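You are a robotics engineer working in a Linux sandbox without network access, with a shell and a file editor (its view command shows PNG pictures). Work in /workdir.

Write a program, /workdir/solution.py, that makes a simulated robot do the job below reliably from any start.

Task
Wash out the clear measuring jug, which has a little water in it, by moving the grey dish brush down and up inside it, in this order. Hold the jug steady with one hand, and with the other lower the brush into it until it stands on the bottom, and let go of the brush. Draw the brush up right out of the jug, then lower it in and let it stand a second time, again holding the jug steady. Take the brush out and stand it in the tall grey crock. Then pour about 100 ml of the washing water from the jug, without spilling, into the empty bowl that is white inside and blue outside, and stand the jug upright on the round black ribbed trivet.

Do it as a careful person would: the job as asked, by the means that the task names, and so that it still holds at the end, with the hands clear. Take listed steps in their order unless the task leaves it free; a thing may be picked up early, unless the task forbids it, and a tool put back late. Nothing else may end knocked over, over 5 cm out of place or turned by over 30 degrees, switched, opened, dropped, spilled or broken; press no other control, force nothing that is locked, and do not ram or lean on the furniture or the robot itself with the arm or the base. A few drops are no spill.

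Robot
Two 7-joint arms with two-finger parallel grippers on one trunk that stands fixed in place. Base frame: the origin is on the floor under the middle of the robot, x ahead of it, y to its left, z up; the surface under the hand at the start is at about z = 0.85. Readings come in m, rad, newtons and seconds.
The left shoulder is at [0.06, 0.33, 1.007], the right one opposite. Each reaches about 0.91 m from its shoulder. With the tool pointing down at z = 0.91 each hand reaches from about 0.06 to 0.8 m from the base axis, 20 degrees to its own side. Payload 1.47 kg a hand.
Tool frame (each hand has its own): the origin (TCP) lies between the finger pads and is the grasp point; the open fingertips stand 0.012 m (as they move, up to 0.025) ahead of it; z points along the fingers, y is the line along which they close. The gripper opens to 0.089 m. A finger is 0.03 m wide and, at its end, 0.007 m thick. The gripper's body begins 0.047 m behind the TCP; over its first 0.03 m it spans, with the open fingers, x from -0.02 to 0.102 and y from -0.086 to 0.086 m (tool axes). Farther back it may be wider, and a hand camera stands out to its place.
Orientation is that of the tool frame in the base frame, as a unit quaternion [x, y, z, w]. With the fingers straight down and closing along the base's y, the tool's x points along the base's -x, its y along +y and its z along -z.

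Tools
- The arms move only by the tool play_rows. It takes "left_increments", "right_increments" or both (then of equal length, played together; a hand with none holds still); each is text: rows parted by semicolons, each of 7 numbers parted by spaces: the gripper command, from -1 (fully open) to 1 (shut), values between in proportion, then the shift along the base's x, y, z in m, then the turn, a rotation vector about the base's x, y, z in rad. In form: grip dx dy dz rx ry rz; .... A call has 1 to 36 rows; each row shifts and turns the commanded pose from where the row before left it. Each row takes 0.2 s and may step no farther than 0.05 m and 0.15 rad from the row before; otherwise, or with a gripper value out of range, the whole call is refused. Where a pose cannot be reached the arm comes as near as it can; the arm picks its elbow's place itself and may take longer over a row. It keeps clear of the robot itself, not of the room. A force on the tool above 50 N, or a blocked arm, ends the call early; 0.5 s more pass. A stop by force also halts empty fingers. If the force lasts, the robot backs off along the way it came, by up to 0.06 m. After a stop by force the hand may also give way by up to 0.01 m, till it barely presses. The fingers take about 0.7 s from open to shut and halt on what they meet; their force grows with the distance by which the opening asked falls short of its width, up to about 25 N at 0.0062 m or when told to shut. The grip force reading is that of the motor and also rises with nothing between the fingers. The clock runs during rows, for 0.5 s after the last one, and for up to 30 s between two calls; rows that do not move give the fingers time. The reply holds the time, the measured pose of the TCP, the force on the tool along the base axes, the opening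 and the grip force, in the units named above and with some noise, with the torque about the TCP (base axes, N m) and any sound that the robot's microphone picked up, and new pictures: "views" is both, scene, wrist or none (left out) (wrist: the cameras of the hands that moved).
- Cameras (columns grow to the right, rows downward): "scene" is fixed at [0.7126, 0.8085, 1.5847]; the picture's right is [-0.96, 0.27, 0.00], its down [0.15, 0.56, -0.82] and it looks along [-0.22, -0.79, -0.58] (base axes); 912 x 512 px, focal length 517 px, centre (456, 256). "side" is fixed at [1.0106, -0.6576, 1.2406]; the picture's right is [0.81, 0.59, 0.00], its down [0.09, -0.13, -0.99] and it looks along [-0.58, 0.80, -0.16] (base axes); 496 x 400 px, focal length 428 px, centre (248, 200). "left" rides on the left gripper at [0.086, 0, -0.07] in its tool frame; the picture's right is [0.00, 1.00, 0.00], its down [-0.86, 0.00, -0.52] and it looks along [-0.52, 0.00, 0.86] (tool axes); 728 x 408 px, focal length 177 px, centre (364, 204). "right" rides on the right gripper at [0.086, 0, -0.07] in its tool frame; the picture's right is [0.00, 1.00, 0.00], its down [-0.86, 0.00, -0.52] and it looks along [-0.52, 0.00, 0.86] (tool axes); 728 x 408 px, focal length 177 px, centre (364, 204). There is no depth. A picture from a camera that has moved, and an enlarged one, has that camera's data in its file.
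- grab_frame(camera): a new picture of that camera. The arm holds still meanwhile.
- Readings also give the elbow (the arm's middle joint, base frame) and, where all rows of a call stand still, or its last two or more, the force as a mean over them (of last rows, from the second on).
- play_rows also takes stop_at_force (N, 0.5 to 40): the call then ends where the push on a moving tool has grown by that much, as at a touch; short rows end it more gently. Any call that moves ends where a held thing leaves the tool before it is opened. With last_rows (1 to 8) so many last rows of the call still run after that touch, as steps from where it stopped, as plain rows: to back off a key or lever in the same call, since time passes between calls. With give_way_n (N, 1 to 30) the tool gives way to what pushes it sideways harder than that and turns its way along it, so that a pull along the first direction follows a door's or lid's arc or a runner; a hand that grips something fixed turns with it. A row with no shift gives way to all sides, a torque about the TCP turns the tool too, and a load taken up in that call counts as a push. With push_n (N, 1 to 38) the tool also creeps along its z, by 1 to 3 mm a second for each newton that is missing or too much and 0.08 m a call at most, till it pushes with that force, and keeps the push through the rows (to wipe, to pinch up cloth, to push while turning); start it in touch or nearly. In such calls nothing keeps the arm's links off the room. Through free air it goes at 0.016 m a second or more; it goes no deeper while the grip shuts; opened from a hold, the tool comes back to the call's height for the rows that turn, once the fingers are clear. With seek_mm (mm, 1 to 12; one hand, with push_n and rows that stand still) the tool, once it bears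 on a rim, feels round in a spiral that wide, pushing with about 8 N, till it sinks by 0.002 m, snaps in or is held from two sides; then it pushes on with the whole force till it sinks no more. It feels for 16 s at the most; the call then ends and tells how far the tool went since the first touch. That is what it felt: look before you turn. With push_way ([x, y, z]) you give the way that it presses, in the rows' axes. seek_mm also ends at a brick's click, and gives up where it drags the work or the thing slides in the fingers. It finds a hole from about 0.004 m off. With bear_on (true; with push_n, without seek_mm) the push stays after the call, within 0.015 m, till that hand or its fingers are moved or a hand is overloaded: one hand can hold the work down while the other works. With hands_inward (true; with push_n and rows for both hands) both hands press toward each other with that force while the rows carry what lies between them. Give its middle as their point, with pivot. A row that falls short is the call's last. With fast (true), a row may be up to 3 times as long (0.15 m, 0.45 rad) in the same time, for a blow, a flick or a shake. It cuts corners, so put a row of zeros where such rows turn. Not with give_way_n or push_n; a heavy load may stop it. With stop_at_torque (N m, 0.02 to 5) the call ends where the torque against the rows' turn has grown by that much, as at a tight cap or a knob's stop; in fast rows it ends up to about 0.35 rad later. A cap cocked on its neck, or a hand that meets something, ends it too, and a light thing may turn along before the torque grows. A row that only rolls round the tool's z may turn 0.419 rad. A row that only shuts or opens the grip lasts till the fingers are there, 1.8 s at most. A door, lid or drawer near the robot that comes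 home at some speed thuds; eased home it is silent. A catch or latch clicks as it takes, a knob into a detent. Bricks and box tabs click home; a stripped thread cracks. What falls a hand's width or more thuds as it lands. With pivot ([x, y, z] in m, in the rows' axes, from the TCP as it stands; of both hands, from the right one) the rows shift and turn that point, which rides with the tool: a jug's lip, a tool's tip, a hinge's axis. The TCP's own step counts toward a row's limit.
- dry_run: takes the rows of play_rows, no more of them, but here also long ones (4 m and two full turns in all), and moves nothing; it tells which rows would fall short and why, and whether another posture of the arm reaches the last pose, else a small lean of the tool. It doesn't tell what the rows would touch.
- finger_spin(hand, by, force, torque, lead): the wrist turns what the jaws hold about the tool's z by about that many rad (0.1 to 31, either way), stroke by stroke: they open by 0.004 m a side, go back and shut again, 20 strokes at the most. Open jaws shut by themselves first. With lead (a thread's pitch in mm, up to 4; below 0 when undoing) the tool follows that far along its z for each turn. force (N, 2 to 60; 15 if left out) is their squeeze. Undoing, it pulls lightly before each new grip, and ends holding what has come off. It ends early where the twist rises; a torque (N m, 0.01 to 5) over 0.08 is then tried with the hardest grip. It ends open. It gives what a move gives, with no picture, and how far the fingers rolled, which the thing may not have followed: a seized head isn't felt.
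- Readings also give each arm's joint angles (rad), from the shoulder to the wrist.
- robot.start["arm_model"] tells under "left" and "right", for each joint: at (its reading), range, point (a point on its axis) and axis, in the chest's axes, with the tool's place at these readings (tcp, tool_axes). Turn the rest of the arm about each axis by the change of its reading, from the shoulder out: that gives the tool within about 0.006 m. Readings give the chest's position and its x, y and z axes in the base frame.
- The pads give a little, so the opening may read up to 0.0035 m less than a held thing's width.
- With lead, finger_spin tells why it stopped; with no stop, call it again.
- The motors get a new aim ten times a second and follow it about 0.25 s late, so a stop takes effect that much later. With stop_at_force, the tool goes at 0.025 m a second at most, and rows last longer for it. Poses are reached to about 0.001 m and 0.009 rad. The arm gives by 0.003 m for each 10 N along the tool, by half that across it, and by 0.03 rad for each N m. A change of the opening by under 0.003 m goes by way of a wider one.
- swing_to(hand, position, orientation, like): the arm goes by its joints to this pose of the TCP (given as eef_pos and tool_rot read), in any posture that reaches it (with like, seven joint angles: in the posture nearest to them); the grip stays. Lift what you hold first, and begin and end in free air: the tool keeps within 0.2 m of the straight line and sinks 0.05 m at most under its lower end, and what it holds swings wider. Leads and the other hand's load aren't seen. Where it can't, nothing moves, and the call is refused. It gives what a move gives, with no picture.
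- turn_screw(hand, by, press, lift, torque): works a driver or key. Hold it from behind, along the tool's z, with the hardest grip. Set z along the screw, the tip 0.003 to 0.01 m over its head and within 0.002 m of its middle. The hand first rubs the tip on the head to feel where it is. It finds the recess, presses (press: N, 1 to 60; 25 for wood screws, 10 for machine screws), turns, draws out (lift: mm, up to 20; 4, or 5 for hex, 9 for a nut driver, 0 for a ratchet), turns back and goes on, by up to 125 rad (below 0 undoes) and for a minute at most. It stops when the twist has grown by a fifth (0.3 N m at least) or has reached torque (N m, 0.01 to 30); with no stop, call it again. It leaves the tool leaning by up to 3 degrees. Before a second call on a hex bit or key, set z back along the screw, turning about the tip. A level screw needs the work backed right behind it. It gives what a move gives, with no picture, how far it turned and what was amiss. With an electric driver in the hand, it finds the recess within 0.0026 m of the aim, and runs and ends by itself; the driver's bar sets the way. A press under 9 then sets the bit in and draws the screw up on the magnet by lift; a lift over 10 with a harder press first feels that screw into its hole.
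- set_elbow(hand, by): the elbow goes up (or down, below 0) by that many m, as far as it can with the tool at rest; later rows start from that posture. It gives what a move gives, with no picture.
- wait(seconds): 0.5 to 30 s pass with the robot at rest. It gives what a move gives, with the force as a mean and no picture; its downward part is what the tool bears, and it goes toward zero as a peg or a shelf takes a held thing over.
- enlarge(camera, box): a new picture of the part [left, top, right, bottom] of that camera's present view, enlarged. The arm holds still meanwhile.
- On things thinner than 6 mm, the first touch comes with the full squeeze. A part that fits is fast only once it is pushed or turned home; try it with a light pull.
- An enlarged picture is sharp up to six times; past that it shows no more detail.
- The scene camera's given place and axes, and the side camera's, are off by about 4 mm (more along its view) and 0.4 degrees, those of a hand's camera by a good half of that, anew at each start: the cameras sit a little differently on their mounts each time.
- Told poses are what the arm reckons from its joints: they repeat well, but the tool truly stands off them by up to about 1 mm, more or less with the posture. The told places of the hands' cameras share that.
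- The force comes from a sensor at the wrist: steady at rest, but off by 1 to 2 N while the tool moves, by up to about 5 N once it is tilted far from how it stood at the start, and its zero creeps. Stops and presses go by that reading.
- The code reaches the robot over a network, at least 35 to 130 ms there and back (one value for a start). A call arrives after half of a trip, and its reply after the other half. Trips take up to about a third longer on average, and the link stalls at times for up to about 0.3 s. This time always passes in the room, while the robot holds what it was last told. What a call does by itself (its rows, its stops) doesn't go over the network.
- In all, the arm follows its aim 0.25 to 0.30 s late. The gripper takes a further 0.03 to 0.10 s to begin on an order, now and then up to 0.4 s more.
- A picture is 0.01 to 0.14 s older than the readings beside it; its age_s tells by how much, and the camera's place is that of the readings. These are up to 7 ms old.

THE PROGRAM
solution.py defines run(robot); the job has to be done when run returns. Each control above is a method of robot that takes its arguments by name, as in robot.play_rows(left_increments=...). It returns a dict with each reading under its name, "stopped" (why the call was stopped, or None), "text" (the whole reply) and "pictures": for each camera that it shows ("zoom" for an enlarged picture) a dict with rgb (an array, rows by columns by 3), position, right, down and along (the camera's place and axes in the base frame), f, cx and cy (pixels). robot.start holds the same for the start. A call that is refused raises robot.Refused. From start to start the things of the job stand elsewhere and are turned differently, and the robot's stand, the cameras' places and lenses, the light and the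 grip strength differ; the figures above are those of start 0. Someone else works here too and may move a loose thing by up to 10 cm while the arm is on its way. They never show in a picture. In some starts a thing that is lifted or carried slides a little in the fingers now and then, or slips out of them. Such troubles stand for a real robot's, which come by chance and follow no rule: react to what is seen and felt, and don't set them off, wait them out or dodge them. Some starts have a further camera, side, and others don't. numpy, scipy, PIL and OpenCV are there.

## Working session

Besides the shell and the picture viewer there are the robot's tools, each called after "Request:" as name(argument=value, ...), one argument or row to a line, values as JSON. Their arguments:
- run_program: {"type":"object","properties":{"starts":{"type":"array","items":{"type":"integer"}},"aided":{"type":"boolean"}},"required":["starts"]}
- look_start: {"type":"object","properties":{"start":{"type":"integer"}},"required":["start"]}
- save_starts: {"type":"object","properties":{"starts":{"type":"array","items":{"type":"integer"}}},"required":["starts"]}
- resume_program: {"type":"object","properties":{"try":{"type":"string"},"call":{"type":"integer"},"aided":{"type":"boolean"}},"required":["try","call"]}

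Start 0 reads:
clock: 0.0
left_eef_pos: [0.3217, 0.2233, 1.2305]
left_tool_rot: [0.001, 1.0, -0.001, 0.0]
left_wrist_force: [0.0, 0.0, 0.0]
left_wrist_torque: [0.0, 0.0, 0.0]
left_finger_gap: 0.0889
left_finger_force: 0.1
left_joint angles: [1.255, -0.599, -0.463, 1.707, -0.274, 1.967, -2.388]
left_elbow: [0.0429, 0.4572, 1.2762]
right_eef_pos: [0.3051, -0.0964, 1.2526]
right_tool_rot: [-0.001, 1.0, -0.001, -0.001]
right_wrist_force: [0.0, 0.0, 0.0]
right_wrist_torque: [0.0, 0.0, 0.0]
right_finger_gap: 0.0889
right_finger_force: 0.1
right_joint angles: [0.688, -0.272, 0.054, 1.471, 0.016, 1.943, -2.398]
right_elbow: [0.036, -0.346, 1.303]
chest position: [0.0, -0.0, 1.007]
chest axes: [[1.0, -0.0002, 0.0], [0.0002, 1.0, 0.0], [0.0, 0.0, 1.0]]
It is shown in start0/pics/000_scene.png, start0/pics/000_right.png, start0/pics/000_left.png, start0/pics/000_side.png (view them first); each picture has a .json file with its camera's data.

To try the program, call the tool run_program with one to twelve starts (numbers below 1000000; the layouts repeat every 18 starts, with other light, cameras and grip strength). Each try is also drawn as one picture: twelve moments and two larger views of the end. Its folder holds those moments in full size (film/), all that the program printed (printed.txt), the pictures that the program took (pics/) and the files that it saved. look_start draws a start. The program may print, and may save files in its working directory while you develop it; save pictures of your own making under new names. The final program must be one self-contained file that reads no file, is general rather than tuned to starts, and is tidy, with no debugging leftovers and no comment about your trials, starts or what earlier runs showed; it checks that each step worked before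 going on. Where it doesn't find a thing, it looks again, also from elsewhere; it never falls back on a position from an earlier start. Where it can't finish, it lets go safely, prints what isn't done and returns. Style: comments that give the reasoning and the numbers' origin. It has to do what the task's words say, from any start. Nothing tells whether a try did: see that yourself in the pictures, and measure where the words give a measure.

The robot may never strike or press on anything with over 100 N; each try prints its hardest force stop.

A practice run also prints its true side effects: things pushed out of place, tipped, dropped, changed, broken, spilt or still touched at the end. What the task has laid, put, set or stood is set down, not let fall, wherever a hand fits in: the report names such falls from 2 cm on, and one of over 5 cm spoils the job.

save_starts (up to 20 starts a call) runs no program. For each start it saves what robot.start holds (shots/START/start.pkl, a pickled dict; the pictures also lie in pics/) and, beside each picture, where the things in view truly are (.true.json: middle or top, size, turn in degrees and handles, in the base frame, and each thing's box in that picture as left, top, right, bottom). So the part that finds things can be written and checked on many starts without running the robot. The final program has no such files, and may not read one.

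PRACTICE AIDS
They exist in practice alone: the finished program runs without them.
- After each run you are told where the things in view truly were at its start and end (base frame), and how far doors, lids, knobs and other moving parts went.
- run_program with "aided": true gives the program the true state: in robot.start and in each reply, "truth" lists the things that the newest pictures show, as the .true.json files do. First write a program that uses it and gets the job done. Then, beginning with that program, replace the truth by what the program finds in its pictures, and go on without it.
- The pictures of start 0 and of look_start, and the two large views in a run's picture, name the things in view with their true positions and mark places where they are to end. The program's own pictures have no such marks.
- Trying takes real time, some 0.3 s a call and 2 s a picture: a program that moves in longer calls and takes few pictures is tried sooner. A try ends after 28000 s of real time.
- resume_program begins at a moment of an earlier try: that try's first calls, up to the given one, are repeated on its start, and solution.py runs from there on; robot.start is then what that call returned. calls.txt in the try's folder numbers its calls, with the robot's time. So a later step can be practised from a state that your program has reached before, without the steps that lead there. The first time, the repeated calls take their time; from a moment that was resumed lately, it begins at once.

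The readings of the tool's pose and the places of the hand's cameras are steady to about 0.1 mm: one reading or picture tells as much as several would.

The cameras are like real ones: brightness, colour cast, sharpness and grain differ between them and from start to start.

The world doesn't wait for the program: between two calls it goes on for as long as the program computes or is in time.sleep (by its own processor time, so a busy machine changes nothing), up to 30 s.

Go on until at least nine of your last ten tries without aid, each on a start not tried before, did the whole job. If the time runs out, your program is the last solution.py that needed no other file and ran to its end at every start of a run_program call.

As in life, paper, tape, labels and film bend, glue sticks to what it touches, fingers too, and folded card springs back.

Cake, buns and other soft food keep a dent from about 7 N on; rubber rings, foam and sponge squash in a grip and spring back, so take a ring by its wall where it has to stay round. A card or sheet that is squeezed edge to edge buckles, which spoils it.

```bash
cd /workdir && ls -laR . | head -50 && cat start0/pics/*.json; nproc; free -g; python3 -c "import cv2, scipy, numpy, sys; print(cv2.__version__, scipy.__version__, numpy.__version__, sys.version)"; pip list 2>/dev/null
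```

```text
.:
total 16
drwxr-xr-x  4 agent agent 4096 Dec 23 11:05 .
drwxr-xr-x 22 root  root  4096 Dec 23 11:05 ..
drwxr-xr-x  2 agent agent 4096 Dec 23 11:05 pics
drwxr-xr-x  3 agent agent 4096 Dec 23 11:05 start0

./pics:
total 8
drwxr-xr-x 2 agent agent 4096 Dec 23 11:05 .
drwxr-xr-x 4 agent agent 4096 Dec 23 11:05 ..

./start0:
total 12
drwxr-xr-x 3 agent agent 4096 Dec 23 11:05 .
drwxr-xr-x 4 agent agent 4096 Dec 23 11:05 ..
drwxr-xr-x 2 agent agent 4096 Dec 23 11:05 pics

./start0/pics:
total 1832
drwxr-xr-x 2 agent agent   4096 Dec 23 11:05 .
drwxr-xr-x 3 agent agent   4096 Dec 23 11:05 ..
-rw-r--r-- 1 agent agent    192 Jan  1  1970 000_left.json
-rw-r--r-- 1 agent agent 403754 Jan  1  1970 000_left.png
-rw-r--r-- 1 agent agent    193 Jan  1  1970 000_right.json
-rw-r--r-- 1 agent agent 441980 Jan  1  1970 000_right.png
-rw-r--r-- 1 agent agent    195 Jan  1  1970 000_scene.json
-rw-r--r-- 1 agent agent 732778 Jan  1  1970 000_scene.png
-rw-r--r-- 1 agent agent    197 Jan  1  1970 000_side.json
-rw-r--r-- 1 agent agent 269680 Jan  1  1970 000_side.png
{"position": [0.2363, 0.2242, 1.3022], "right": [0.0006, 1.0, -0.003], "down": [0.8554, 0.001, 0.518], "along": [0.518, -0.0029, -0.8554], "f": 177.1, "cx": 364.0, "cy": 204.0, "age_s": 0.036}{"position": [0.2199, -0.0964, 1.3216], "right": [-0.0021, 1.0, -0.003], "down": [0.856, 0.0034, 0.517], "along": [0.517, -0.0015, -0.856], "f": 177.1, "cx": 364.0, "cy": 204.0, "age_s": 0.048}{"position": [0.7126, 0.8085, 1.5847], "right": [-0.9642, 0.265, 0.0], "down": [0.1535, 0.5585, -0.8152], "along": [-0.216, -0.786, -0.5792], "f": 516.9, "cx": 456.0, "cy": 256.0, "age_s": 0.033}{"position": [1.0106, -0.6576, 1.2406], "right": [0.8103, 0.586, 0.0], "down": [0.0909, -0.1257, -0.9879], "along": [-0.5789, 0.8005, -0.1551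], "f": 428.4, "cx": 248.0, "cy": 200.0, "age_s": 0.034}2
               total        used        free      shared  buff/cache   available
Mem:               3           0           3           0           0           3
Swap:              0           0           0
4.12.0 1.16.1 2.3.5 3.13.15 (main, Aug  5 2026, 12:25:43) [GCC 15.3.0]
```

View /workdir/start0/pics/000_scene.png

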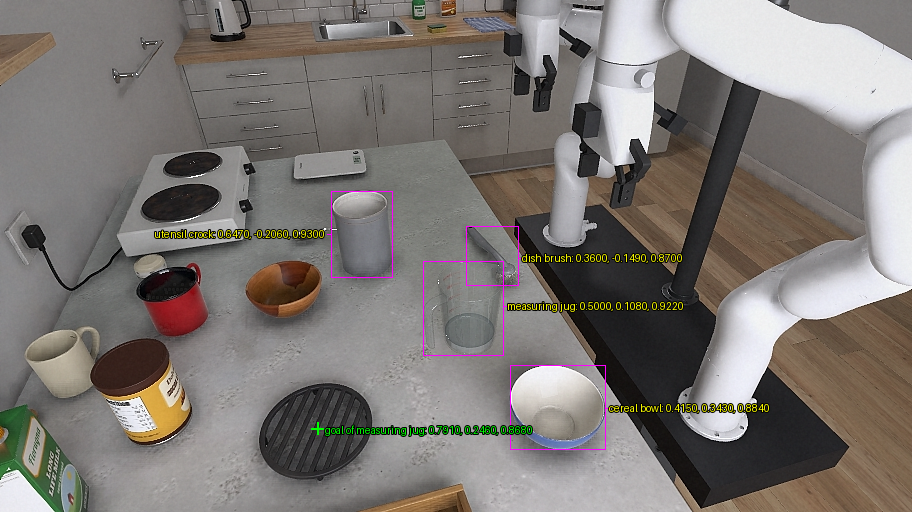

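View /workdir/start0/pics/000_right.png

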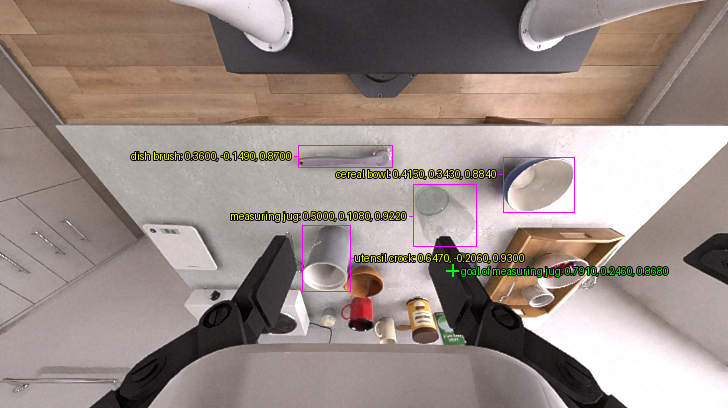

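View /workdir/start0/pics/000_left.png

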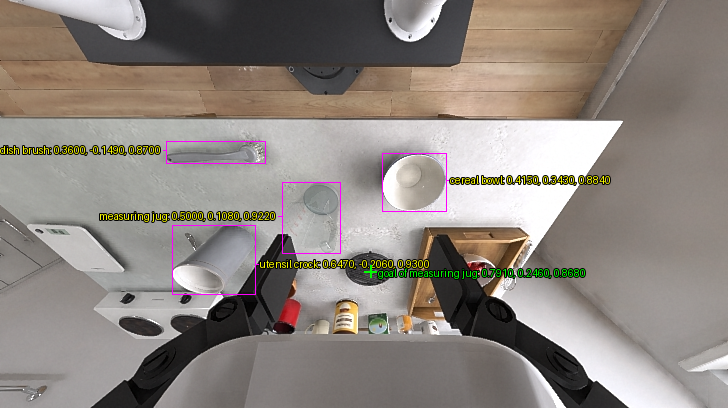

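View /workdir/start0/pics/000_side.png

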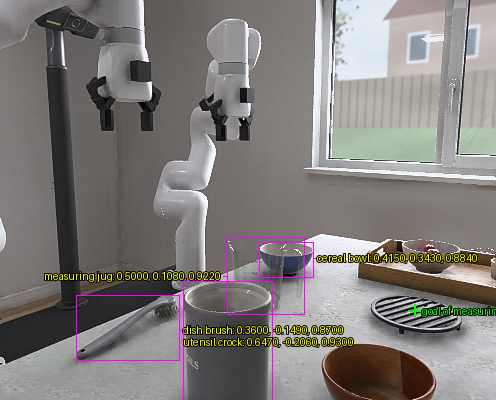

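Request:
save_starts(
  starts=[0,1,2,3,4,5,6,7,8,9,10,11,12,13,14,15,16,17],
)

```text
shots/0: start.pkl, pics/000_scene.true.json, pics/000_right.true.json, pics/000_left.true.json, pics/000_side.true.json
shots/1: start.pkl, pics/000_scene.true.json, pics/000_right.true.json, pics/000_left.true.json, pics/000_side.true.json
shots/2: start.pkl, pics/000_scene.true.json, pics/000_right.true.json, pics/000_left.true.json, pics/000_side.true.json
shots/3: start.pkl, pics/000_scene.true.json, pics/000_right.true.json, pics/000_left.true.json, pics/000_side.true.json
shots/4: start.pkl, pics/000_scene.true.json, pics/000_right.true.json, pics/000_left.true.json, pics/000_side.true.json
shots/5: start.pkl, pics/000_scene.true.json, pics/000_right.true.json, pics/000_left.true.json, pics/000_side.true.json
shots/6: start.pkl, pics/000_scene.true.json, pics/000_right.true.json, pics/000_left.true.json, pics/000_side.true.json
shots/7: start.pkl, pics/000_scene.true.json, pics/000_right.true.json, pics/000_left.true.json, pics/000_side.true.json
shots/8: start.pkl, pics/000_scene.true.json, pics/000_right.true.json, pics/000_left.true.json, pics/000_side.true.json
shots/9: start.pkl, pics/000_scene.true.json, pics/000_right.true.json, pics/000_left.true.json, pics/000_side.true.json
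shots/10: start.pkl, pics/000_scene.true.json, pics/000_right.true.json, pics/000_left.true.json, pics/000_side.true.json
shots/11: start.pkl, pics/000_scene.true.json, pics/000_right.true.json, pics/000_left.true.json, pics/000_side.true.json
shots/12: start.pkl, pics/000_scene.true.json, pics/000_right.true.json, pics/000_left.true.json, pics/000_side.true.json
shots/13: start.pkl, pics/000_scene.true.json, pics/000_right.true.json, pics/000_left.true.json, pics/000_side.true.json
shots/14: start.pkl, pics/000_scene.true.json, pics/000_right.true.json, pics/000_left.true.json, pics/000_side.true.json
shots/15: start.pkl, pics/000_scene.true.json, pics/000_right.true.json, pics/000_left.true.json, pics/000_side.true.json
shots/16: start.pkl, pics/000_scene.true.json, pics/000_right.true.json, pics/000_left.true.json, pics/000_side.true.json
shots/17: start.pkl, pics/000_scene.true.json, pics/000_right.true.json, pics/000_left.true.json, pics/000_side.true.json
```

```bash
cd /workdir && ls shots/0 shots/0/pics; cat shots/0/pics/000_scene.true.json; echo; python3 -c "
import pickle
d=pickle.load(open('shots/0/start.pkl','rb'))
for k,v in d.items():
    if k=='pictures':
        for c,p in v.items(): print(c,{kk:(vv if kk!='rgb' else (vv.shape,vv.dtype)) for kk,vv in p.items()})
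    else: print(k,':',repr(v))
"
```

```text
shots/0:
pics
start.pkl

shots/0/pics:
000_left.json
000_left.png
000_left.true.json
000_right.json
000_right.png
000_right.true.json
000_scene.json
000_scene.png
000_scene.true.json
000_side.json
000_side.png
000_side.true.json
{"time_s": 0.0, "things": [{"name": "measuring jug", "centre": [0.5, 0.108, 0.922], "size": [0.173, 0.12, 0.145], "yaw": 22.0, "tilt": 0, "foot_top_z": [0.85, 0.995], "handles": [[0.574, 0.138, 0.93]], "box": [423, 261, 503, 355]}, {"name": "dish brush", "centre": [0.36, -0.149, 0.87], "size": [0.25, 0.05, 0.039], "yaw": 95.0, "tilt": 0, "foot_top_z": [0.85, 0.889], "handles": [[0.366, -0.214, 0.863]], "box": [466, 226, 518, 285]}, {"name": "utensil crock", "centre": [0.647, -0.206, 0.93], "size": [0.125, 0.122, 0.16], "yaw": -36.0, "tilt": 0, "foot_top_z": [0.85, 1.01], "box": [331, 191, 392, 277]}, {"name": "cereal bowl", "centre": [0.415, 0.343, 0.884], "size": [0.15, 0.148, 0.068], "yaw": 108.0, "tilt": 0, "foot_top_z": [0.85, 0.918], "box": [510, 365, 605, 449]}, {"name": "trivet", "top": [0.791, 0.246, 0.868], "size": [0.122, 0.122], "yaw": 66.0}]}
stopped : None
text : 'clock: 0.0\nleft_eef_pos: [0.3217, 0.2233, 1.2305]\nleft_tool_rot: [0.001, 1.0, -0.001, 0.0]\nleft_wrist_force: [0.0, 0.0, 0.0]\nleft_wrist_torque: [0.0, 0.0, 0.0]\nleft_finger_gap: 0.0889\nleft_finger_force: 0.1\nleft_joint angles: [1.255, -0.599, -0.463, 1.707, -0.274, 1.967, -2.388]\nleft_elbow: [0.0429, 0.4572, 1.2762]\nright_eef_pos: [0.3051, -0.0964, 1.2526]\nright_tool_rot: [-0.001, 1.0, -0.001, -0.001]\nright_wrist_force: [0.0, 0.0, 0.0]\nright_wrist_torque: [0.0, 0.0, 0.0]\nright_finger_gap: 0.0889\nright_finger_force: 0.1\nright_joint angles: [0.688, -0.272, 0.054, 1.471, 0.016, 1.943, -2.398]\nright_elbow: [0.036, -0.346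, 1.303]\nchest position: [0.0, -0.0, 1.007]\nchest axes: [[1.0, -0.0002, 0.0], [0.0002, 1.0, 0.0], [0.0, 0.0, 1.0]]'
clock : 0.0
left_eef_pos : [0.3217, 0.2233, 1.2305]
left_tool_rot : [0.001, 1.0, -0.001, 0.0]
left_wrist_force : [0.0, 0.0, 0.0]
left_wrist_torque : [0.0, 0.0, 0.0]
left_finger_gap : 0.0889
left_finger_force : 0.1
left_joint angles : [1.255, -0.599, -0.463, 1.707, -0.274, 1.967, -2.388]
left_elbow : [0.0429, 0.4572, 1.2762]
right_eef_pos : [0.3051, -0.0964, 1.2526]
right_tool_rot : [-0.001, 1.0, -0.001, -0.001]
right_wrist_force : [0.0, 0.0, 0.0]
right_wrist_torque : [0.0, 0.0, 0.0]
right_finger_gap : 0.0889
right_finger_force : 0.1
right_joint angles : [0.688, -0.272, 0.054, 1.471, 0.016, 1.943, -2.398]
right_elbow : [0.036, -0.346, 1.303]
chest position : [0.0, -0.0, 1.007]
chest axes : [[1.0, -0.0002, 0.0], [0.0002, 1.0, 0.0], [0.0, 0.0, 1.0]]
scene {'position': array([0.7126, 0.8085, 1.5847]), 'right': array([-0.9642,  0.265 ,  0.    ]), 'down': array([ 0.1535,  0.5585, -0.8152]), 'along': array([-0.216 , -0.786 , -0.5792]), 'f': 516.9, 'cx': 456.0, 'cy': 256.0, 'age_s': 0.033, 'rgb': ((512, 912, 3), dtype('uint8'))}
right {'position': array([ 0.2199, -0.0964,  1.3216]), 'right': array([-0.0021,  1.    , -0.003 ]), 'down': array([0.856 , 0.0034, 0.517 ]), 'along': array([ 0.517 , -0.0015, -0.856 ]), 'f': 177.1, 'cx': 364.0, 'cy': 204.0, 'age_s': 0.048, 'rgb': ((408, 728, 3), dtype('uint8'))}
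left {'position': array([0.2363, 0.2242, 1.3022]), 'right': array([ 6.e-04,  1.e+00, -3.e-03]), 'down': array([0.8554, 0.001 , 0.518 ]), 'along': array([ 0.518 , -0.0029, -0.8554]), 'f': 177.1, 'cx': 364.0, 'cy': 204.0, 'age_s': 0.036, 'rgb': ((408, 728, 3), dtype('uint8'))}
side {'position': array([ 1.0106, -0.6576,  1.2406]), 'right': array([0.8103, 0.586 , 0.    ]), 'down': array([ 0.0909, -0.1257, -0.9879]), 'along': array([-0.5789,  0.8005, -0.1551]), 'f': 428.4, 'cx': 248.0, 'cy': 200.0, 'age_s': 0.034, 'rgb': ((400, 496, 3), dtype('uint8'))}
arm_model : {'left': {'at': [1.25542, -0.59795, -0.46251, 1.70606, -0.27454, 1.96786, -2.38709], 'range': [[-3.05433, 3.05433], [-2.02458, 2.05949], [-3.05433, 3.05433], [-0.05236, 3.15905], [-3.05433, 3.05433], [-1.65806, 3.10669], [-3.05433, 3.05433]], 'point': [[0.06, 0.33, 0.0], [0.06, 0.33, 0.0], [0.0088, 0.4868, 0.2422], [0.0431, 0.4572, 0.2686], [0.2665, 0.276, 0.4701], [0.2665, 0.276, 0.4701], [0.3218, 0.2237, 0.3732]], 'axis': [[0.0, 0.0, -1.0], [0.9507, 0.3102, 0.0], [0.1746, -0.5352, -0.8265], [0.7364, 0.6282, -0.2512], [-0.6712, 0.6318, -0.3877], [0.6858, 0.7278, -0.0013], [0.0001, 0.0017, 1.0]], 'slides': [False, False, False, False, False, False, False], 'tcp': [0.3218, 0.2234, 0.2234], 'tool_axes': [[-1.0, 0.0012, 0.0001], [0.0012, 1.0, -0.0017], [-0.0001, -0.0017, -1.0]]}, 'right': {'at': [0.68714, -0.27192, 0.05428, 1.47219, 0.01501, 1.94342, -2.39861], 'range': [[-3.05433, 3.05433], [-2.02458, 2.05949], [-3.05433, 3.05433], [-0.05236, 3.15905], [-3.05433, 3.05433], [-1.65806, 3.10669], [-3.05433, 3.05433]], 'point': [[0.06, -0.33, 0.0], [0.06, -0.33, 0.0], [-0.0008, -0.3799, 0.2822], [0.0364, -0.3457, 0.2963], [0.2497, -0.1473, 0.4925], [0.2497, -0.1473, 0.4925], [0.3054, -0.096, 0.3953]], 'axis': [[0.0, 0.0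, 1.0], [-0.6343, 0.7731, 0.0], [-0.2077, -0.1704, 0.9633], [-0.6737, 0.7388, -0.0146], [0.6853, 0.632, 0.3618], [-0.6778, 0.7353, -0.0006], [-0.0013, -0.0021, -1.0]], 'slides': [False, False, False, False, False, False, False], 'tcp': [0.3052, -0.0963, 0.2455], 'tool_axes': [[-1.0, -0.0018, 0.0013], [-0.0018, 1.0, -0.002], [-0.0013, -0.0021, -1.0]]}}
```

```bash
cd /workdir && python3 -c "
import json,glob,pickle
for s in range(18):
    T={}
    for f in glob.glob(f'shots/{s}/pics/*.true.json'):
        j=json.load(open(f))
        for t in (j if isinstance(j,list) else j.get('things',j)):
            T[t['name']]=t
    d=pickle.load(open(f'shots/{s}/start.pkl','rb'))
    print(s, d['chest position'] if 'chest position' in d else '', list(d['pictures']), d['pictures']['scene']['position'],d['pictures']['scene']['f'],d['pictures']['left']['f'])
    for n,t in sorted(T.items()): print('   ',{k:v for k,v in t.items() if k!='box'})
"
```

```text
0 [0.0, -0.0, 1.007] ['scene', 'right', 'left', 'side'] [0.7126 0.8085 1.5847] 516.9 177.1
    {'name': 'cereal bowl', 'centre': [0.415, 0.343, 0.884], 'size': [0.15, 0.148, 0.068], 'yaw': 108.0, 'tilt': 0, 'foot_top_z': [0.85, 0.918]}
    {'name': 'dish brush', 'centre': [0.36, -0.149, 0.87], 'size': [0.25, 0.05, 0.039], 'yaw': 95.0, 'tilt': 0, 'foot_top_z': [0.85, 0.889], 'handles': [[0.366, -0.214, 0.863]]}
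    {'name': 'measuring jug', 'centre': [0.5, 0.108, 0.922], 'size': [0.173, 0.12, 0.145], 'yaw': 22.0, 'tilt': 0, 'foot_top_z': [0.85, 0.995], 'handles': [[0.574, 0.138, 0.93]]}
    {'name': 'trivet', 'top': [0.791, 0.246, 0.868], 'size': [0.122, 0.122], 'yaw': 66.0}
    {'name': 'utensil crock', 'centre': [0.647, -0.206, 0.93], 'size': [0.125, 0.122, 0.16], 'yaw': -36.0, 'tilt': 0, 'foot_top_z': [0.85, 1.01]}
1 [-0.0001, 0.0001, 1.007] ['scene', 'right', 'left', 'side'] [0.88   0.6889 2.0786] 703.4 177.1
    {'name': 'cereal bowl', 'centre': [0.323, 0.373, 0.884], 'size': [0.15, 0.148, 0.068], 'yaw': -87.0, 'tilt': 0, 'foot_top_z': [0.85, 0.918]}
    {'name': 'dish brush', 'centre': [0.323, 0.018, 0.87], 'size': [0.25, 0.05, 0.039], 'yaw': -96.0, 'tilt': 0, 'foot_top_z': [0.85, 0.889], 'handles': [[0.329, 0.083, 0.863]]}
    {'name': 'measuring jug', 'centre': [0.457, 0.065, 0.922], 'size': [0.173, 0.12, 0.145], 'yaw': 82.0, 'tilt': 0, 'foot_top_z': [0.85, 0.995], 'handles': [[0.469, 0.145, 0.93]]}
    {'name': 'trivet', 'top': [0.675, 0.228, 0.868], 'size': [0.122, 0.122], 'yaw': 50.0}
    {'name': 'utensil crock', 'centre': [0.511, -0.145, 0.93], 'size': [0.125, 0.122, 0.16], 'yaw': 20.0, 'tilt': 0, 'foot_top_z': [0.85, 1.01]}
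2 [0.0002, -0.0001, 1.0071] ['scene', 'right', 'left', 'side'] [ 0.8411 -0.4599  1.7742] 543.6 177.1
    {'name': 'cereal bowl', 'centre': [0.567, 0.266, 0.884], 'size': [0.15, 0.148, 0.068], 'yaw': 81.0, 'tilt': 0, 'foot_top_z': [0.85, 0.918]}
    {'name': 'dish brush', 'centre': [0.441, -0.163, 0.87], 'size': [0.25, 0.05, 0.039], 'yaw': -111.0, 'tilt': 0, 'foot_top_z': [0.85, 0.889], 'handles': [[0.463, -0.102, 0.863]]}
    {'name': 'measuring jug', 'centre': [0.521, 0.037, 0.922], 'size': [0.173, 0.12, 0.145], 'yaw': 179.0, 'tilt': 0, 'foot_top_z': [0.85, 0.995], 'handles': [[0.441, 0.039, 0.93]]}
    {'name': 'trivet', 'top': [0.821, 0.179, 0.868], 'size': [0.122, 0.122], 'yaw': 164.0}
    {'name': 'utensil crock', 'centre': [0.639, -0.131, 0.93], 'size': [0.125, 0.122, 0.16], 'yaw': -130.0, 'tilt': 0, 'foot_top_z': [0.85, 1.01]}
3 [-0.0001, -0.0001, 1.0069] ['scene', 'right', 'left', 'side'] [ 0.6419 -0.4906  1.7786] 532.4 177.1
    {'name': 'cereal bowl', 'centre': [0.467, 0.468, 0.884], 'size': [0.15, 0.148, 0.068], 'yaw': 23.0, 'tilt': 0, 'foot_top_z': [0.85, 0.918]}
    {'name': 'dish brush', 'centre': [0.403, -0.129, 0.87], 'size': [0.25, 0.05, 0.039], 'yaw': -77.0, 'tilt': 0, 'foot_top_z': [0.85, 0.889], 'handles': [[0.388, -0.066, 0.863]]}
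    {'name': 'measuring jug', 'centre': [0.553, 0.144, 0.922], 'size': [0.173, 0.12, 0.145], 'yaw': 89.0, 'tilt': 0, 'foot_top_z': [0.85, 0.995], 'handles': [[0.555, 0.224, 0.93]]}
    {'name': 'trivet', 'top': [0.787, 0.141, 0.868], 'size': [0.122, 0.122], 'yaw': -179.0}
    {'name': 'utensil crock', 'centre': [0.639, -0.154, 0.93], 'size': [0.125, 0.122, 0.16], 'yaw': 158.0, 'tilt': 0, 'foot_top_z': [0.85, 1.01]}
4 [-0.0001, 0.0001, 1.0071] ['scene', 'right', 'left', 'side'] [ 0.8769 -0.4128  1.8603] 538.3 177.1
    {'name': 'cereal bowl', 'centre': [0.449, 0.412, 0.884], 'size': [0.15, 0.148, 0.068], 'yaw': -91.0, 'tilt': 0, 'foot_top_z': [0.85, 0.918]}
    {'name': 'dish brush', 'centre': [0.412, -0.212, 0.87], 'size': [0.25, 0.05, 0.039], 'yaw': 155.0, 'tilt': 0, 'foot_top_z': [0.85, 0.889], 'handles': [[0.471, -0.239, 0.863]]}
    {'name': 'measuring jug', 'centre': [0.437, 0.176, 0.922], 'size': [0.173, 0.12, 0.145], 'yaw': -165.0, 'tilt': 0, 'foot_top_z': [0.85, 0.995], 'handles': [[0.359, 0.155, 0.93]]}
    {'name': 'trivet', 'top': [0.854, 0.259, 0.868], 'size': [0.122, 0.122], 'yaw': -101.0}
    {'name': 'utensil crock', 'centre': [0.654, -0.136, 0.93], 'size': [0.125, 0.122, 0.16], 'yaw': -54.0, 'tilt': 0, 'foot_top_z': [0.85, 1.01]}
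5 [0.0, -0.0, 1.0069] ['scene', 'right', 'left', 'side'] [ 0.8747 -0.7643  1.8565] 703.4 177.1
    {'name': 'cereal bowl', 'centre': [0.48, 0.46, 0.884], 'size': [0.15, 0.148, 0.068], 'yaw': -33.0, 'tilt': 0, 'foot_top_z': [0.85, 0.918]}
    {'name': 'dish brush', 'centre': [0.394, 0.006, 0.87], 'size': [0.25, 0.05, 0.039], 'yaw': -65.0, 'tilt': 0, 'foot_top_z': [0.85, 0.889], 'handles': [[0.365, 0.064, 0.863]]}
    {'name': 'measuring jug', 'centre': [0.55, 0.065, 0.922], 'size': [0.173, 0.12, 0.145], 'yaw': 90.0, 'tilt': 0, 'foot_top_z': [0.85, 0.995], 'handles': [[0.55, 0.145, 0.93]]}
    {'name': 'trivet', 'top': [0.762, 0.246, 0.868], 'size': [0.122, 0.122], 'yaw': 150.0}
    {'name': 'utensil crock', 'centre': [0.651, -0.123, 0.93], 'size': [0.125, 0.122, 0.16], 'yaw': 52.0, 'tilt': 0, 'foot_top_z': [0.85, 1.01]}
6 [-0.0, -0.0001, 1.0072] ['scene', 'right', 'left', 'side'] [ 0.8316 -0.5429  1.8349] 606.5 177.1
    {'name': 'cereal bowl', 'centre': [0.407, 0.375, 0.884], 'size': [0.15, 0.148, 0.068], 'yaw': -116.0, 'tilt': 0, 'foot_top_z': [0.85, 0.918]}
    {'name': 'dish brush', 'centre': [0.446, -0.253, 0.87], 'size': [0.25, 0.05, 0.039], 'yaw': 82.0, 'tilt': 0, 'foot_top_z': [0.85, 0.889], 'handles': [[0.438, -0.318, 0.863]]}
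    {'name': 'measuring jug', 'centre': [0.486, 0.01, 0.922], 'size': [0.173, 0.12, 0.145], 'yaw': -8.0, 'tilt': 0, 'foot_top_z': [0.85, 0.995], 'handles': [[0.566, -0.001, 0.93]]}
    {'name': 'trivet', 'top': [0.829, 0.171, 0.868], 'size': [0.122, 0.122], 'yaw': 51.0}
    {'name': 'utensil crock', 'centre': [0.664, -0.169, 0.93], 'size': [0.125, 0.122, 0.16], 'yaw': 108.0, 'tilt': 0, 'foot_top_z': [0.85, 1.01]}
7 [-0.0, 0.0, 1.0069] ['scene', 'right', 'left', 'side'] [0.7096 0.7042 1.8396] 498.7 177.1
    {'name': 'cereal bowl', 'centre': [0.344, 0.471, 0.884], 'size': [0.15, 0.148, 0.068], 'yaw': 1.0, 'tilt': 0, 'foot_top_z': [0.85, 0.918]}
    {'name': 'dish brush', 'centre': [0.286, -0.147, 0.87], 'size': [0.25, 0.05, 0.039], 'yaw': 92.0, 'tilt': 0, 'foot_top_z': [0.85, 0.889], 'handles': [[0.289, -0.212, 0.863]]}
    {'name': 'measuring jug', 'centre': [0.355, 0.133, 0.922], 'size': [0.173, 0.12, 0.145], 'yaw': -44.0, 'tilt': 0, 'foot_top_z': [0.85, 0.995], 'handles': [[0.413, 0.077, 0.93]]}
    {'name': 'trivet', 'top': [0.821, 0.28, 0.868], 'size': [0.122, 0.122], 'yaw': 0.0}
    {'name': 'utensil crock', 'centre': [0.543, -0.212, 0.93], 'size': [0.125, 0.122, 0.16], 'yaw': 121.0, 'tilt': 0, 'foot_top_z': [0.85, 1.01]}
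8 [0.0001, -0.0001, 1.007] ['scene', 'right', 'left', 'side'] [ 0.9182 -0.4124  1.7412] 584.9 177.1
    {'name': 'cereal bowl', 'centre': [0.367, 0.532, 0.884], 'size': [0.15, 0.148, 0.068], 'yaw': 52.0, 'tilt': 0, 'foot_top_z': [0.85, 0.918]}
    {'name': 'dish brush', 'centre': [0.384, 0.025, 0.87], 'size': [0.25, 0.05, 0.039], 'yaw': -94.0, 'tilt': 0, 'foot_top_z': [0.85, 0.889], 'handles': [[0.388, 0.09, 0.863]]}
    {'name': 'measuring jug', 'centre': [0.578, 0.199, 0.922], 'size': [0.173, 0.12, 0.145], 'yaw': 173.0, 'tilt': 0, 'foot_top_z': [0.85, 0.995], 'handles': [[0.498, 0.208, 0.93]]}
    {'name': 'trivet', 'top': [0.82, 0.28, 0.868], 'size': [0.122, 0.122], 'yaw': -1.0}
    {'name': 'utensil crock', 'centre': [0.611, -0.139, 0.93], 'size': [0.125, 0.122, 0.16], 'yaw': -109.0, 'tilt': 0, 'foot_top_z': [0.85, 1.01]}
9 [-0.0002, 0.0001, 1.0068] ['scene', 'right', 'left', 'side'] [ 0.9783 -0.3956  1.7115] 592.3 177.1
    {'name': 'cereal bowl', 'centre': [0.373, 0.457, 0.884], 'size': [0.15, 0.148, 0.068], 'yaw': -20.0, 'tilt': 0, 'foot_top_z': [0.85, 0.918]}
    {'name': 'dish brush', 'centre': [0.366, -0.139, 0.87], 'size': [0.25, 0.05, 0.039], 'yaw': -78.0, 'tilt': 0, 'foot_top_z': [0.85, 0.889], 'handles': [[0.352, -0.076, 0.863]]}
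    {'name': 'measuring jug', 'centre': [0.515, 0.103, 0.922], 'size': [0.173, 0.12, 0.145], 'yaw': 101.0, 'tilt': 0, 'foot_top_z': [0.85, 0.995], 'handles': [[0.5, 0.182, 0.93]]}
    {'name': 'trivet', 'top': [0.751, 0.239, 0.868], 'size': [0.122, 0.122], 'yaw': 121.0}
    {'name': 'utensil crock', 'centre': [0.575, -0.159, 0.93], 'size': [0.125, 0.122, 0.16], 'yaw': -58.0, 'tilt': 0, 'foot_top_z': [0.85, 1.01]}
10 [-0.0001, 0.0, 1.0071] ['scene', 'right', 'left', 'side'] [0.7768 0.4534 1.8163] 510.2 177.1
    {'name': 'cereal bowl', 'centre': [0.442, 0.176, 0.884], 'size': [0.15, 0.148, 0.068], 'yaw': -163.0, 'tilt': 0, 'foot_top_z': [0.85, 0.918]}
    {'name': 'dish brush', 'centre': [0.352, -0.261, 0.87], 'size': [0.25, 0.05, 0.039], 'yaw': 112.0, 'tilt': 0, 'foot_top_z': [0.85, 0.889], 'handles': [[0.377, -0.321, 0.863]]}
    {'name': 'measuring jug', 'centre': [0.45, -0.035, 0.922], 'size': [0.173, 0.12, 0.145], 'yaw': 174.0, 'tilt': 0, 'foot_top_z': [0.85, 0.995], 'handles': [[0.371, -0.026, 0.93]]}
    {'name': 'trivet', 'top': [0.718, 0.253, 0.868], 'size': [0.122, 0.122], 'yaw': 23.0}
    {'name': 'utensil crock', 'centre': [0.674, -0.144, 0.93], 'size': [0.125, 0.122, 0.16], 'yaw': 86.0, 'tilt': 0, 'foot_top_z': [0.85, 1.01]}
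11 [-0.0002, -0.0002, 1.007] ['scene', 'right', 'left', 'side'] [0.6487 0.5705 1.8384] 540.8 177.1
    {'name': 'cereal bowl', 'centre': [0.262, 0.264, 0.884], 'size': [0.15, 0.148, 0.068], 'yaw': 10.0, 'tilt': 0, 'foot_top_z': [0.85, 0.918]}
    {'name': 'dish brush', 'centre': [0.361, -0.311, 0.87], 'size': [0.25, 0.05, 0.039], 'yaw': -177.0, 'tilt': 0, 'foot_top_z': [0.85, 0.889], 'handles': [[0.426, -0.307, 0.863]]}
    {'name': 'measuring jug', 'centre': [0.46, 0.053, 0.922], 'size': [0.173, 0.12, 0.145], 'yaw': -146.0, 'tilt': 0, 'foot_top_z': [0.85, 0.995], 'handles': [[0.394, 0.007, 0.93]]}
    {'name': 'trivet', 'top': [0.751, 0.22, 0.868], 'size': [0.122, 0.122], 'yaw': 108.0}
    {'name': 'utensil crock', 'centre': [0.54, -0.124, 0.93], 'size': [0.125, 0.122, 0.16], 'yaw': 89.0, 'tilt': 0, 'foot_top_z': [0.85, 1.01]}
12 [0.0, -0.0001, 1.007] ['scene', 'right', 'left', 'side'] [ 0.9856 -0.6458  2.0265] 703.4 177.1
    {'name': 'cereal bowl', 'centre': [0.579, 0.326, 0.884], 'size': [0.15, 0.148, 0.068], 'yaw': 91.0, 'tilt': 0, 'foot_top_z': [0.85, 0.918]}
    {'name': 'dish brush', 'centre': [0.411, -0.014, 0.87], 'size': [0.25, 0.05, 0.039], 'yaw': -80.0, 'tilt': 0, 'foot_top_z': [0.85, 0.889], 'handles': [[0.399, 0.05, 0.863]]}
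    {'name': 'measuring jug', 'centre': [0.642, 0.051, 0.922], 'size': [0.173, 0.12, 0.145], 'yaw': -15.0, 'tilt': 0, 'foot_top_z': [0.85, 0.995], 'handles': [[0.72, 0.03, 0.93]]}
    {'name': 'trivet', 'top': [0.857, 0.166, 0.868], 'size': [0.122, 0.122], 'yaw': 83.0}
    {'name': 'utensil crock', 'centre': [0.645, -0.188, 0.93], 'size': [0.125, 0.122, 0.16], 'yaw': 162.0, 'tilt': 0, 'foot_top_z': [0.85, 1.01]}
13 [-0.0001, 0.0002, 1.007] ['scene', 'right', 'left', 'side'] [ 0.6091 -0.7564  1.6935] 655.8 177.1
    {'name': 'cereal bowl', 'centre': [0.399, 0.385, 0.884], 'size': [0.15, 0.148, 0.068], 'yaw': 40.0, 'tilt': 0, 'foot_top_z': [0.85, 0.918]}
    {'name': 'dish brush', 'centre': [0.5, -0.129, 0.87], 'size': [0.25, 0.05, 0.039], 'yaw': 3.0, 'tilt': 0, 'foot_top_z': [0.85, 0.889], 'handles': [[0.435, -0.133, 0.863]]}
    {'name': 'measuring jug', 'centre': [0.55, 0.015, 0.922], 'size': [0.173, 0.12, 0.145], 'yaw': 90.0, 'tilt': 0, 'foot_top_z': [0.85, 0.995], 'handles': [[0.55, 0.095, 0.93]]}
    {'name': 'trivet', 'top': [0.854, 0.147, 0.868], 'size': [0.122, 0.122], 'yaw': -19.0}
    {'name': 'utensil crock', 'centre': [0.584, -0.292, 0.93], 'size': [0.125, 0.122, 0.16], 'yaw': -80.0, 'tilt': 0, 'foot_top_z': [0.85, 1.01]}
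14 [-0.0001, 0.0002, 1.0071] ['scene', 'right', 'left', 'side'] [0.6509 0.871  1.7918] 461.1 177.1
    {'name': 'cereal bowl', 'centre': [0.406, 0.489, 0.884], 'size': [0.15, 0.148, 0.068], 'yaw': -149.0, 'tilt': 0, 'foot_top_z': [0.85, 0.918]}
    {'name': 'dish brush', 'centre': [0.439, -0.155, 0.87], 'size': [0.25, 0.05, 0.039], 'yaw': 118.0, 'tilt': 0, 'foot_top_z': [0.85, 0.889], 'handles': [[0.47, -0.212, 0.863]]}
    {'name': 'measuring jug', 'centre': [0.471, 0.174, 0.922], 'size': [0.173, 0.12, 0.145], 'yaw': -114.0, 'tilt': 0, 'foot_top_z': [0.85, 0.995], 'handles': [[0.439, 0.1, 0.93]]}
    {'name': 'trivet', 'top': [0.897, 0.194, 0.868], 'size': [0.122, 0.122], 'yaw': -83.0}
    {'name': 'utensil crock', 'centre': [0.628, -0.238, 0.93], 'size': [0.125, 0.122, 0.16], 'yaw': 103.0, 'tilt': 0, 'foot_top_z': [0.85, 1.01]}
15 [0.0001, -0.0, 1.0069] ['scene', 'right', 'left', 'side'] [0.8368 0.3947 1.7498] 536.4 177.1
    {'name': 'cereal bowl', 'centre': [0.32, 0.183, 0.884], 'size': [0.15, 0.148, 0.068], 'yaw': 55.0, 'tilt': 0, 'foot_top_z': [0.85, 0.918]}
    {'name': 'dish brush', 'centre': [0.332, -0.072, 0.87], 'size': [0.25, 0.05, 0.039], 'yaw': -59.0, 'tilt': 0, 'foot_top_z': [0.85, 0.889], 'handles': [[0.297, -0.017, 0.863]]}
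    {'name': 'measuring jug', 'centre': [0.546, -0.023, 0.922], 'size': [0.173, 0.12, 0.145], 'yaw': 88.0, 'tilt': 0, 'foot_top_z': [0.85, 0.995], 'handles': [[0.549, 0.057, 0.93]]}
    {'name': 'trivet', 'top': [0.586, 0.213, 0.868], 'size': [0.122, 0.122], 'yaw': -175.0}
    {'name': 'utensil crock', 'centre': [0.606, -0.271, 0.93], 'size': [0.125, 0.122, 0.16], 'yaw': -69.0, 'tilt': 0, 'foot_top_z': [0.85, 1.01]}
16 [0.0001, 0.0001, 1.0068] ['scene', 'right', 'left', 'side'] [0.8947 0.4456 1.802 ] 520.1 177.1
    {'name': 'cereal bowl', 'centre': [0.327, 0.3, 0.884], 'size': [0.15, 0.148, 0.068], 'yaw': -128.0, 'tilt': 0, 'foot_top_z': [0.85, 0.918]}
    {'name': 'dish brush', 'centre': [0.36, -0.095, 0.87], 'size': [0.25, 0.05, 0.039], 'yaw': 78.0, 'tilt': 0, 'foot_top_z': [0.85, 0.889], 'handles': [[0.347, -0.159, 0.863]]}
    {'name': 'measuring jug', 'centre': [0.585, 0.048, 0.922], 'size': [0.173, 0.12, 0.145], 'yaw': 2.0, 'tilt': 0, 'foot_top_z': [0.85, 0.995], 'handles': [[0.665, 0.051, 0.93]]}
    {'name': 'trivet', 'top': [0.743, 0.298, 0.868], 'size': [0.122, 0.122], 'yaw': -16.0}
    {'name': 'utensil crock', 'centre': [0.561, -0.12, 0.93], 'size': [0.125, 0.122, 0.16], 'yaw': -148.0, 'tilt': 0, 'foot_top_z': [0.85, 1.01]}
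17 [-0.0001, 0.0, 1.007] ['scene', 'right', 'left', 'side'] [0.5779 0.5528 1.7689] 588.3 177.1
    {'name': 'cereal bowl', 'centre': [0.372, 0.121, 0.884], 'size': [0.15, 0.148, 0.068], 'yaw': 95.0, 'tilt': 0, 'foot_top_z': [0.85, 0.918]}
    {'name': 'dish brush', 'centre': [0.456, -0.174, 0.87], 'size': [0.25, 0.05, 0.039], 'yaw': -85.0, 'tilt': 0, 'foot_top_z': [0.85, 0.889], 'handles': [[0.45, -0.109, 0.863]]}
    {'name': 'measuring jug', 'centre': [0.592, 0.079, 0.922], 'size': [0.173, 0.12, 0.145], 'yaw': -22.0, 'tilt': 0, 'foot_top_z': [0.85, 0.995], 'handles': [[0.666, 0.049, 0.93]]}
    {'name': 'trivet', 'top': [0.847, 0.139, 0.868], 'size': [0.122, 0.122], 'yaw': 114.0}
    {'name': 'utensil crock', 'centre': [0.652, -0.138, 0.93], 'size': [0.125, 0.122, 0.16], 'yaw': 90.0, 'tilt': 0, 'foot_top_z': [0.85, 1.01]}
```

```bash
cd /workdir && mkdir -p view dev && python3 -c "
import cv2, numpy as np
for k in range(3):
    ims=[cv2.imread(f'shots/{s}/pics/000_scene.png') for s in range(k*6,k*6+6)]
    for i,im in enumerate(ims): 
        cv2.putText(im,str(k*6+i),(10,30),0,1,(0,255,0),2); print(im.shape)
    ims=[cv2.resize(i,(912,512)) for i in ims]
    cv2.imwrite(f'view/scenes{k}.png',np.vstack([np.hstack(ims[j*2:j*2+2]) for j in range(3)]))
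"
```

```text
(512, 912, 3)
(512, 912, 3)
(512, 912, 3)
(512, 912, 3)
(512, 912, 3)
(512, 912, 3)
(512, 912, 3)
(512, 912, 3)
(512, 912, 3)
(512, 912, 3)
(512, 912, 3)
(512, 912, 3)
(512, 912, 3)
(512, 912, 3)
(512, 912, 3)
(512, 912, 3)
(512, 912, 3)
(512, 912, 3)
```

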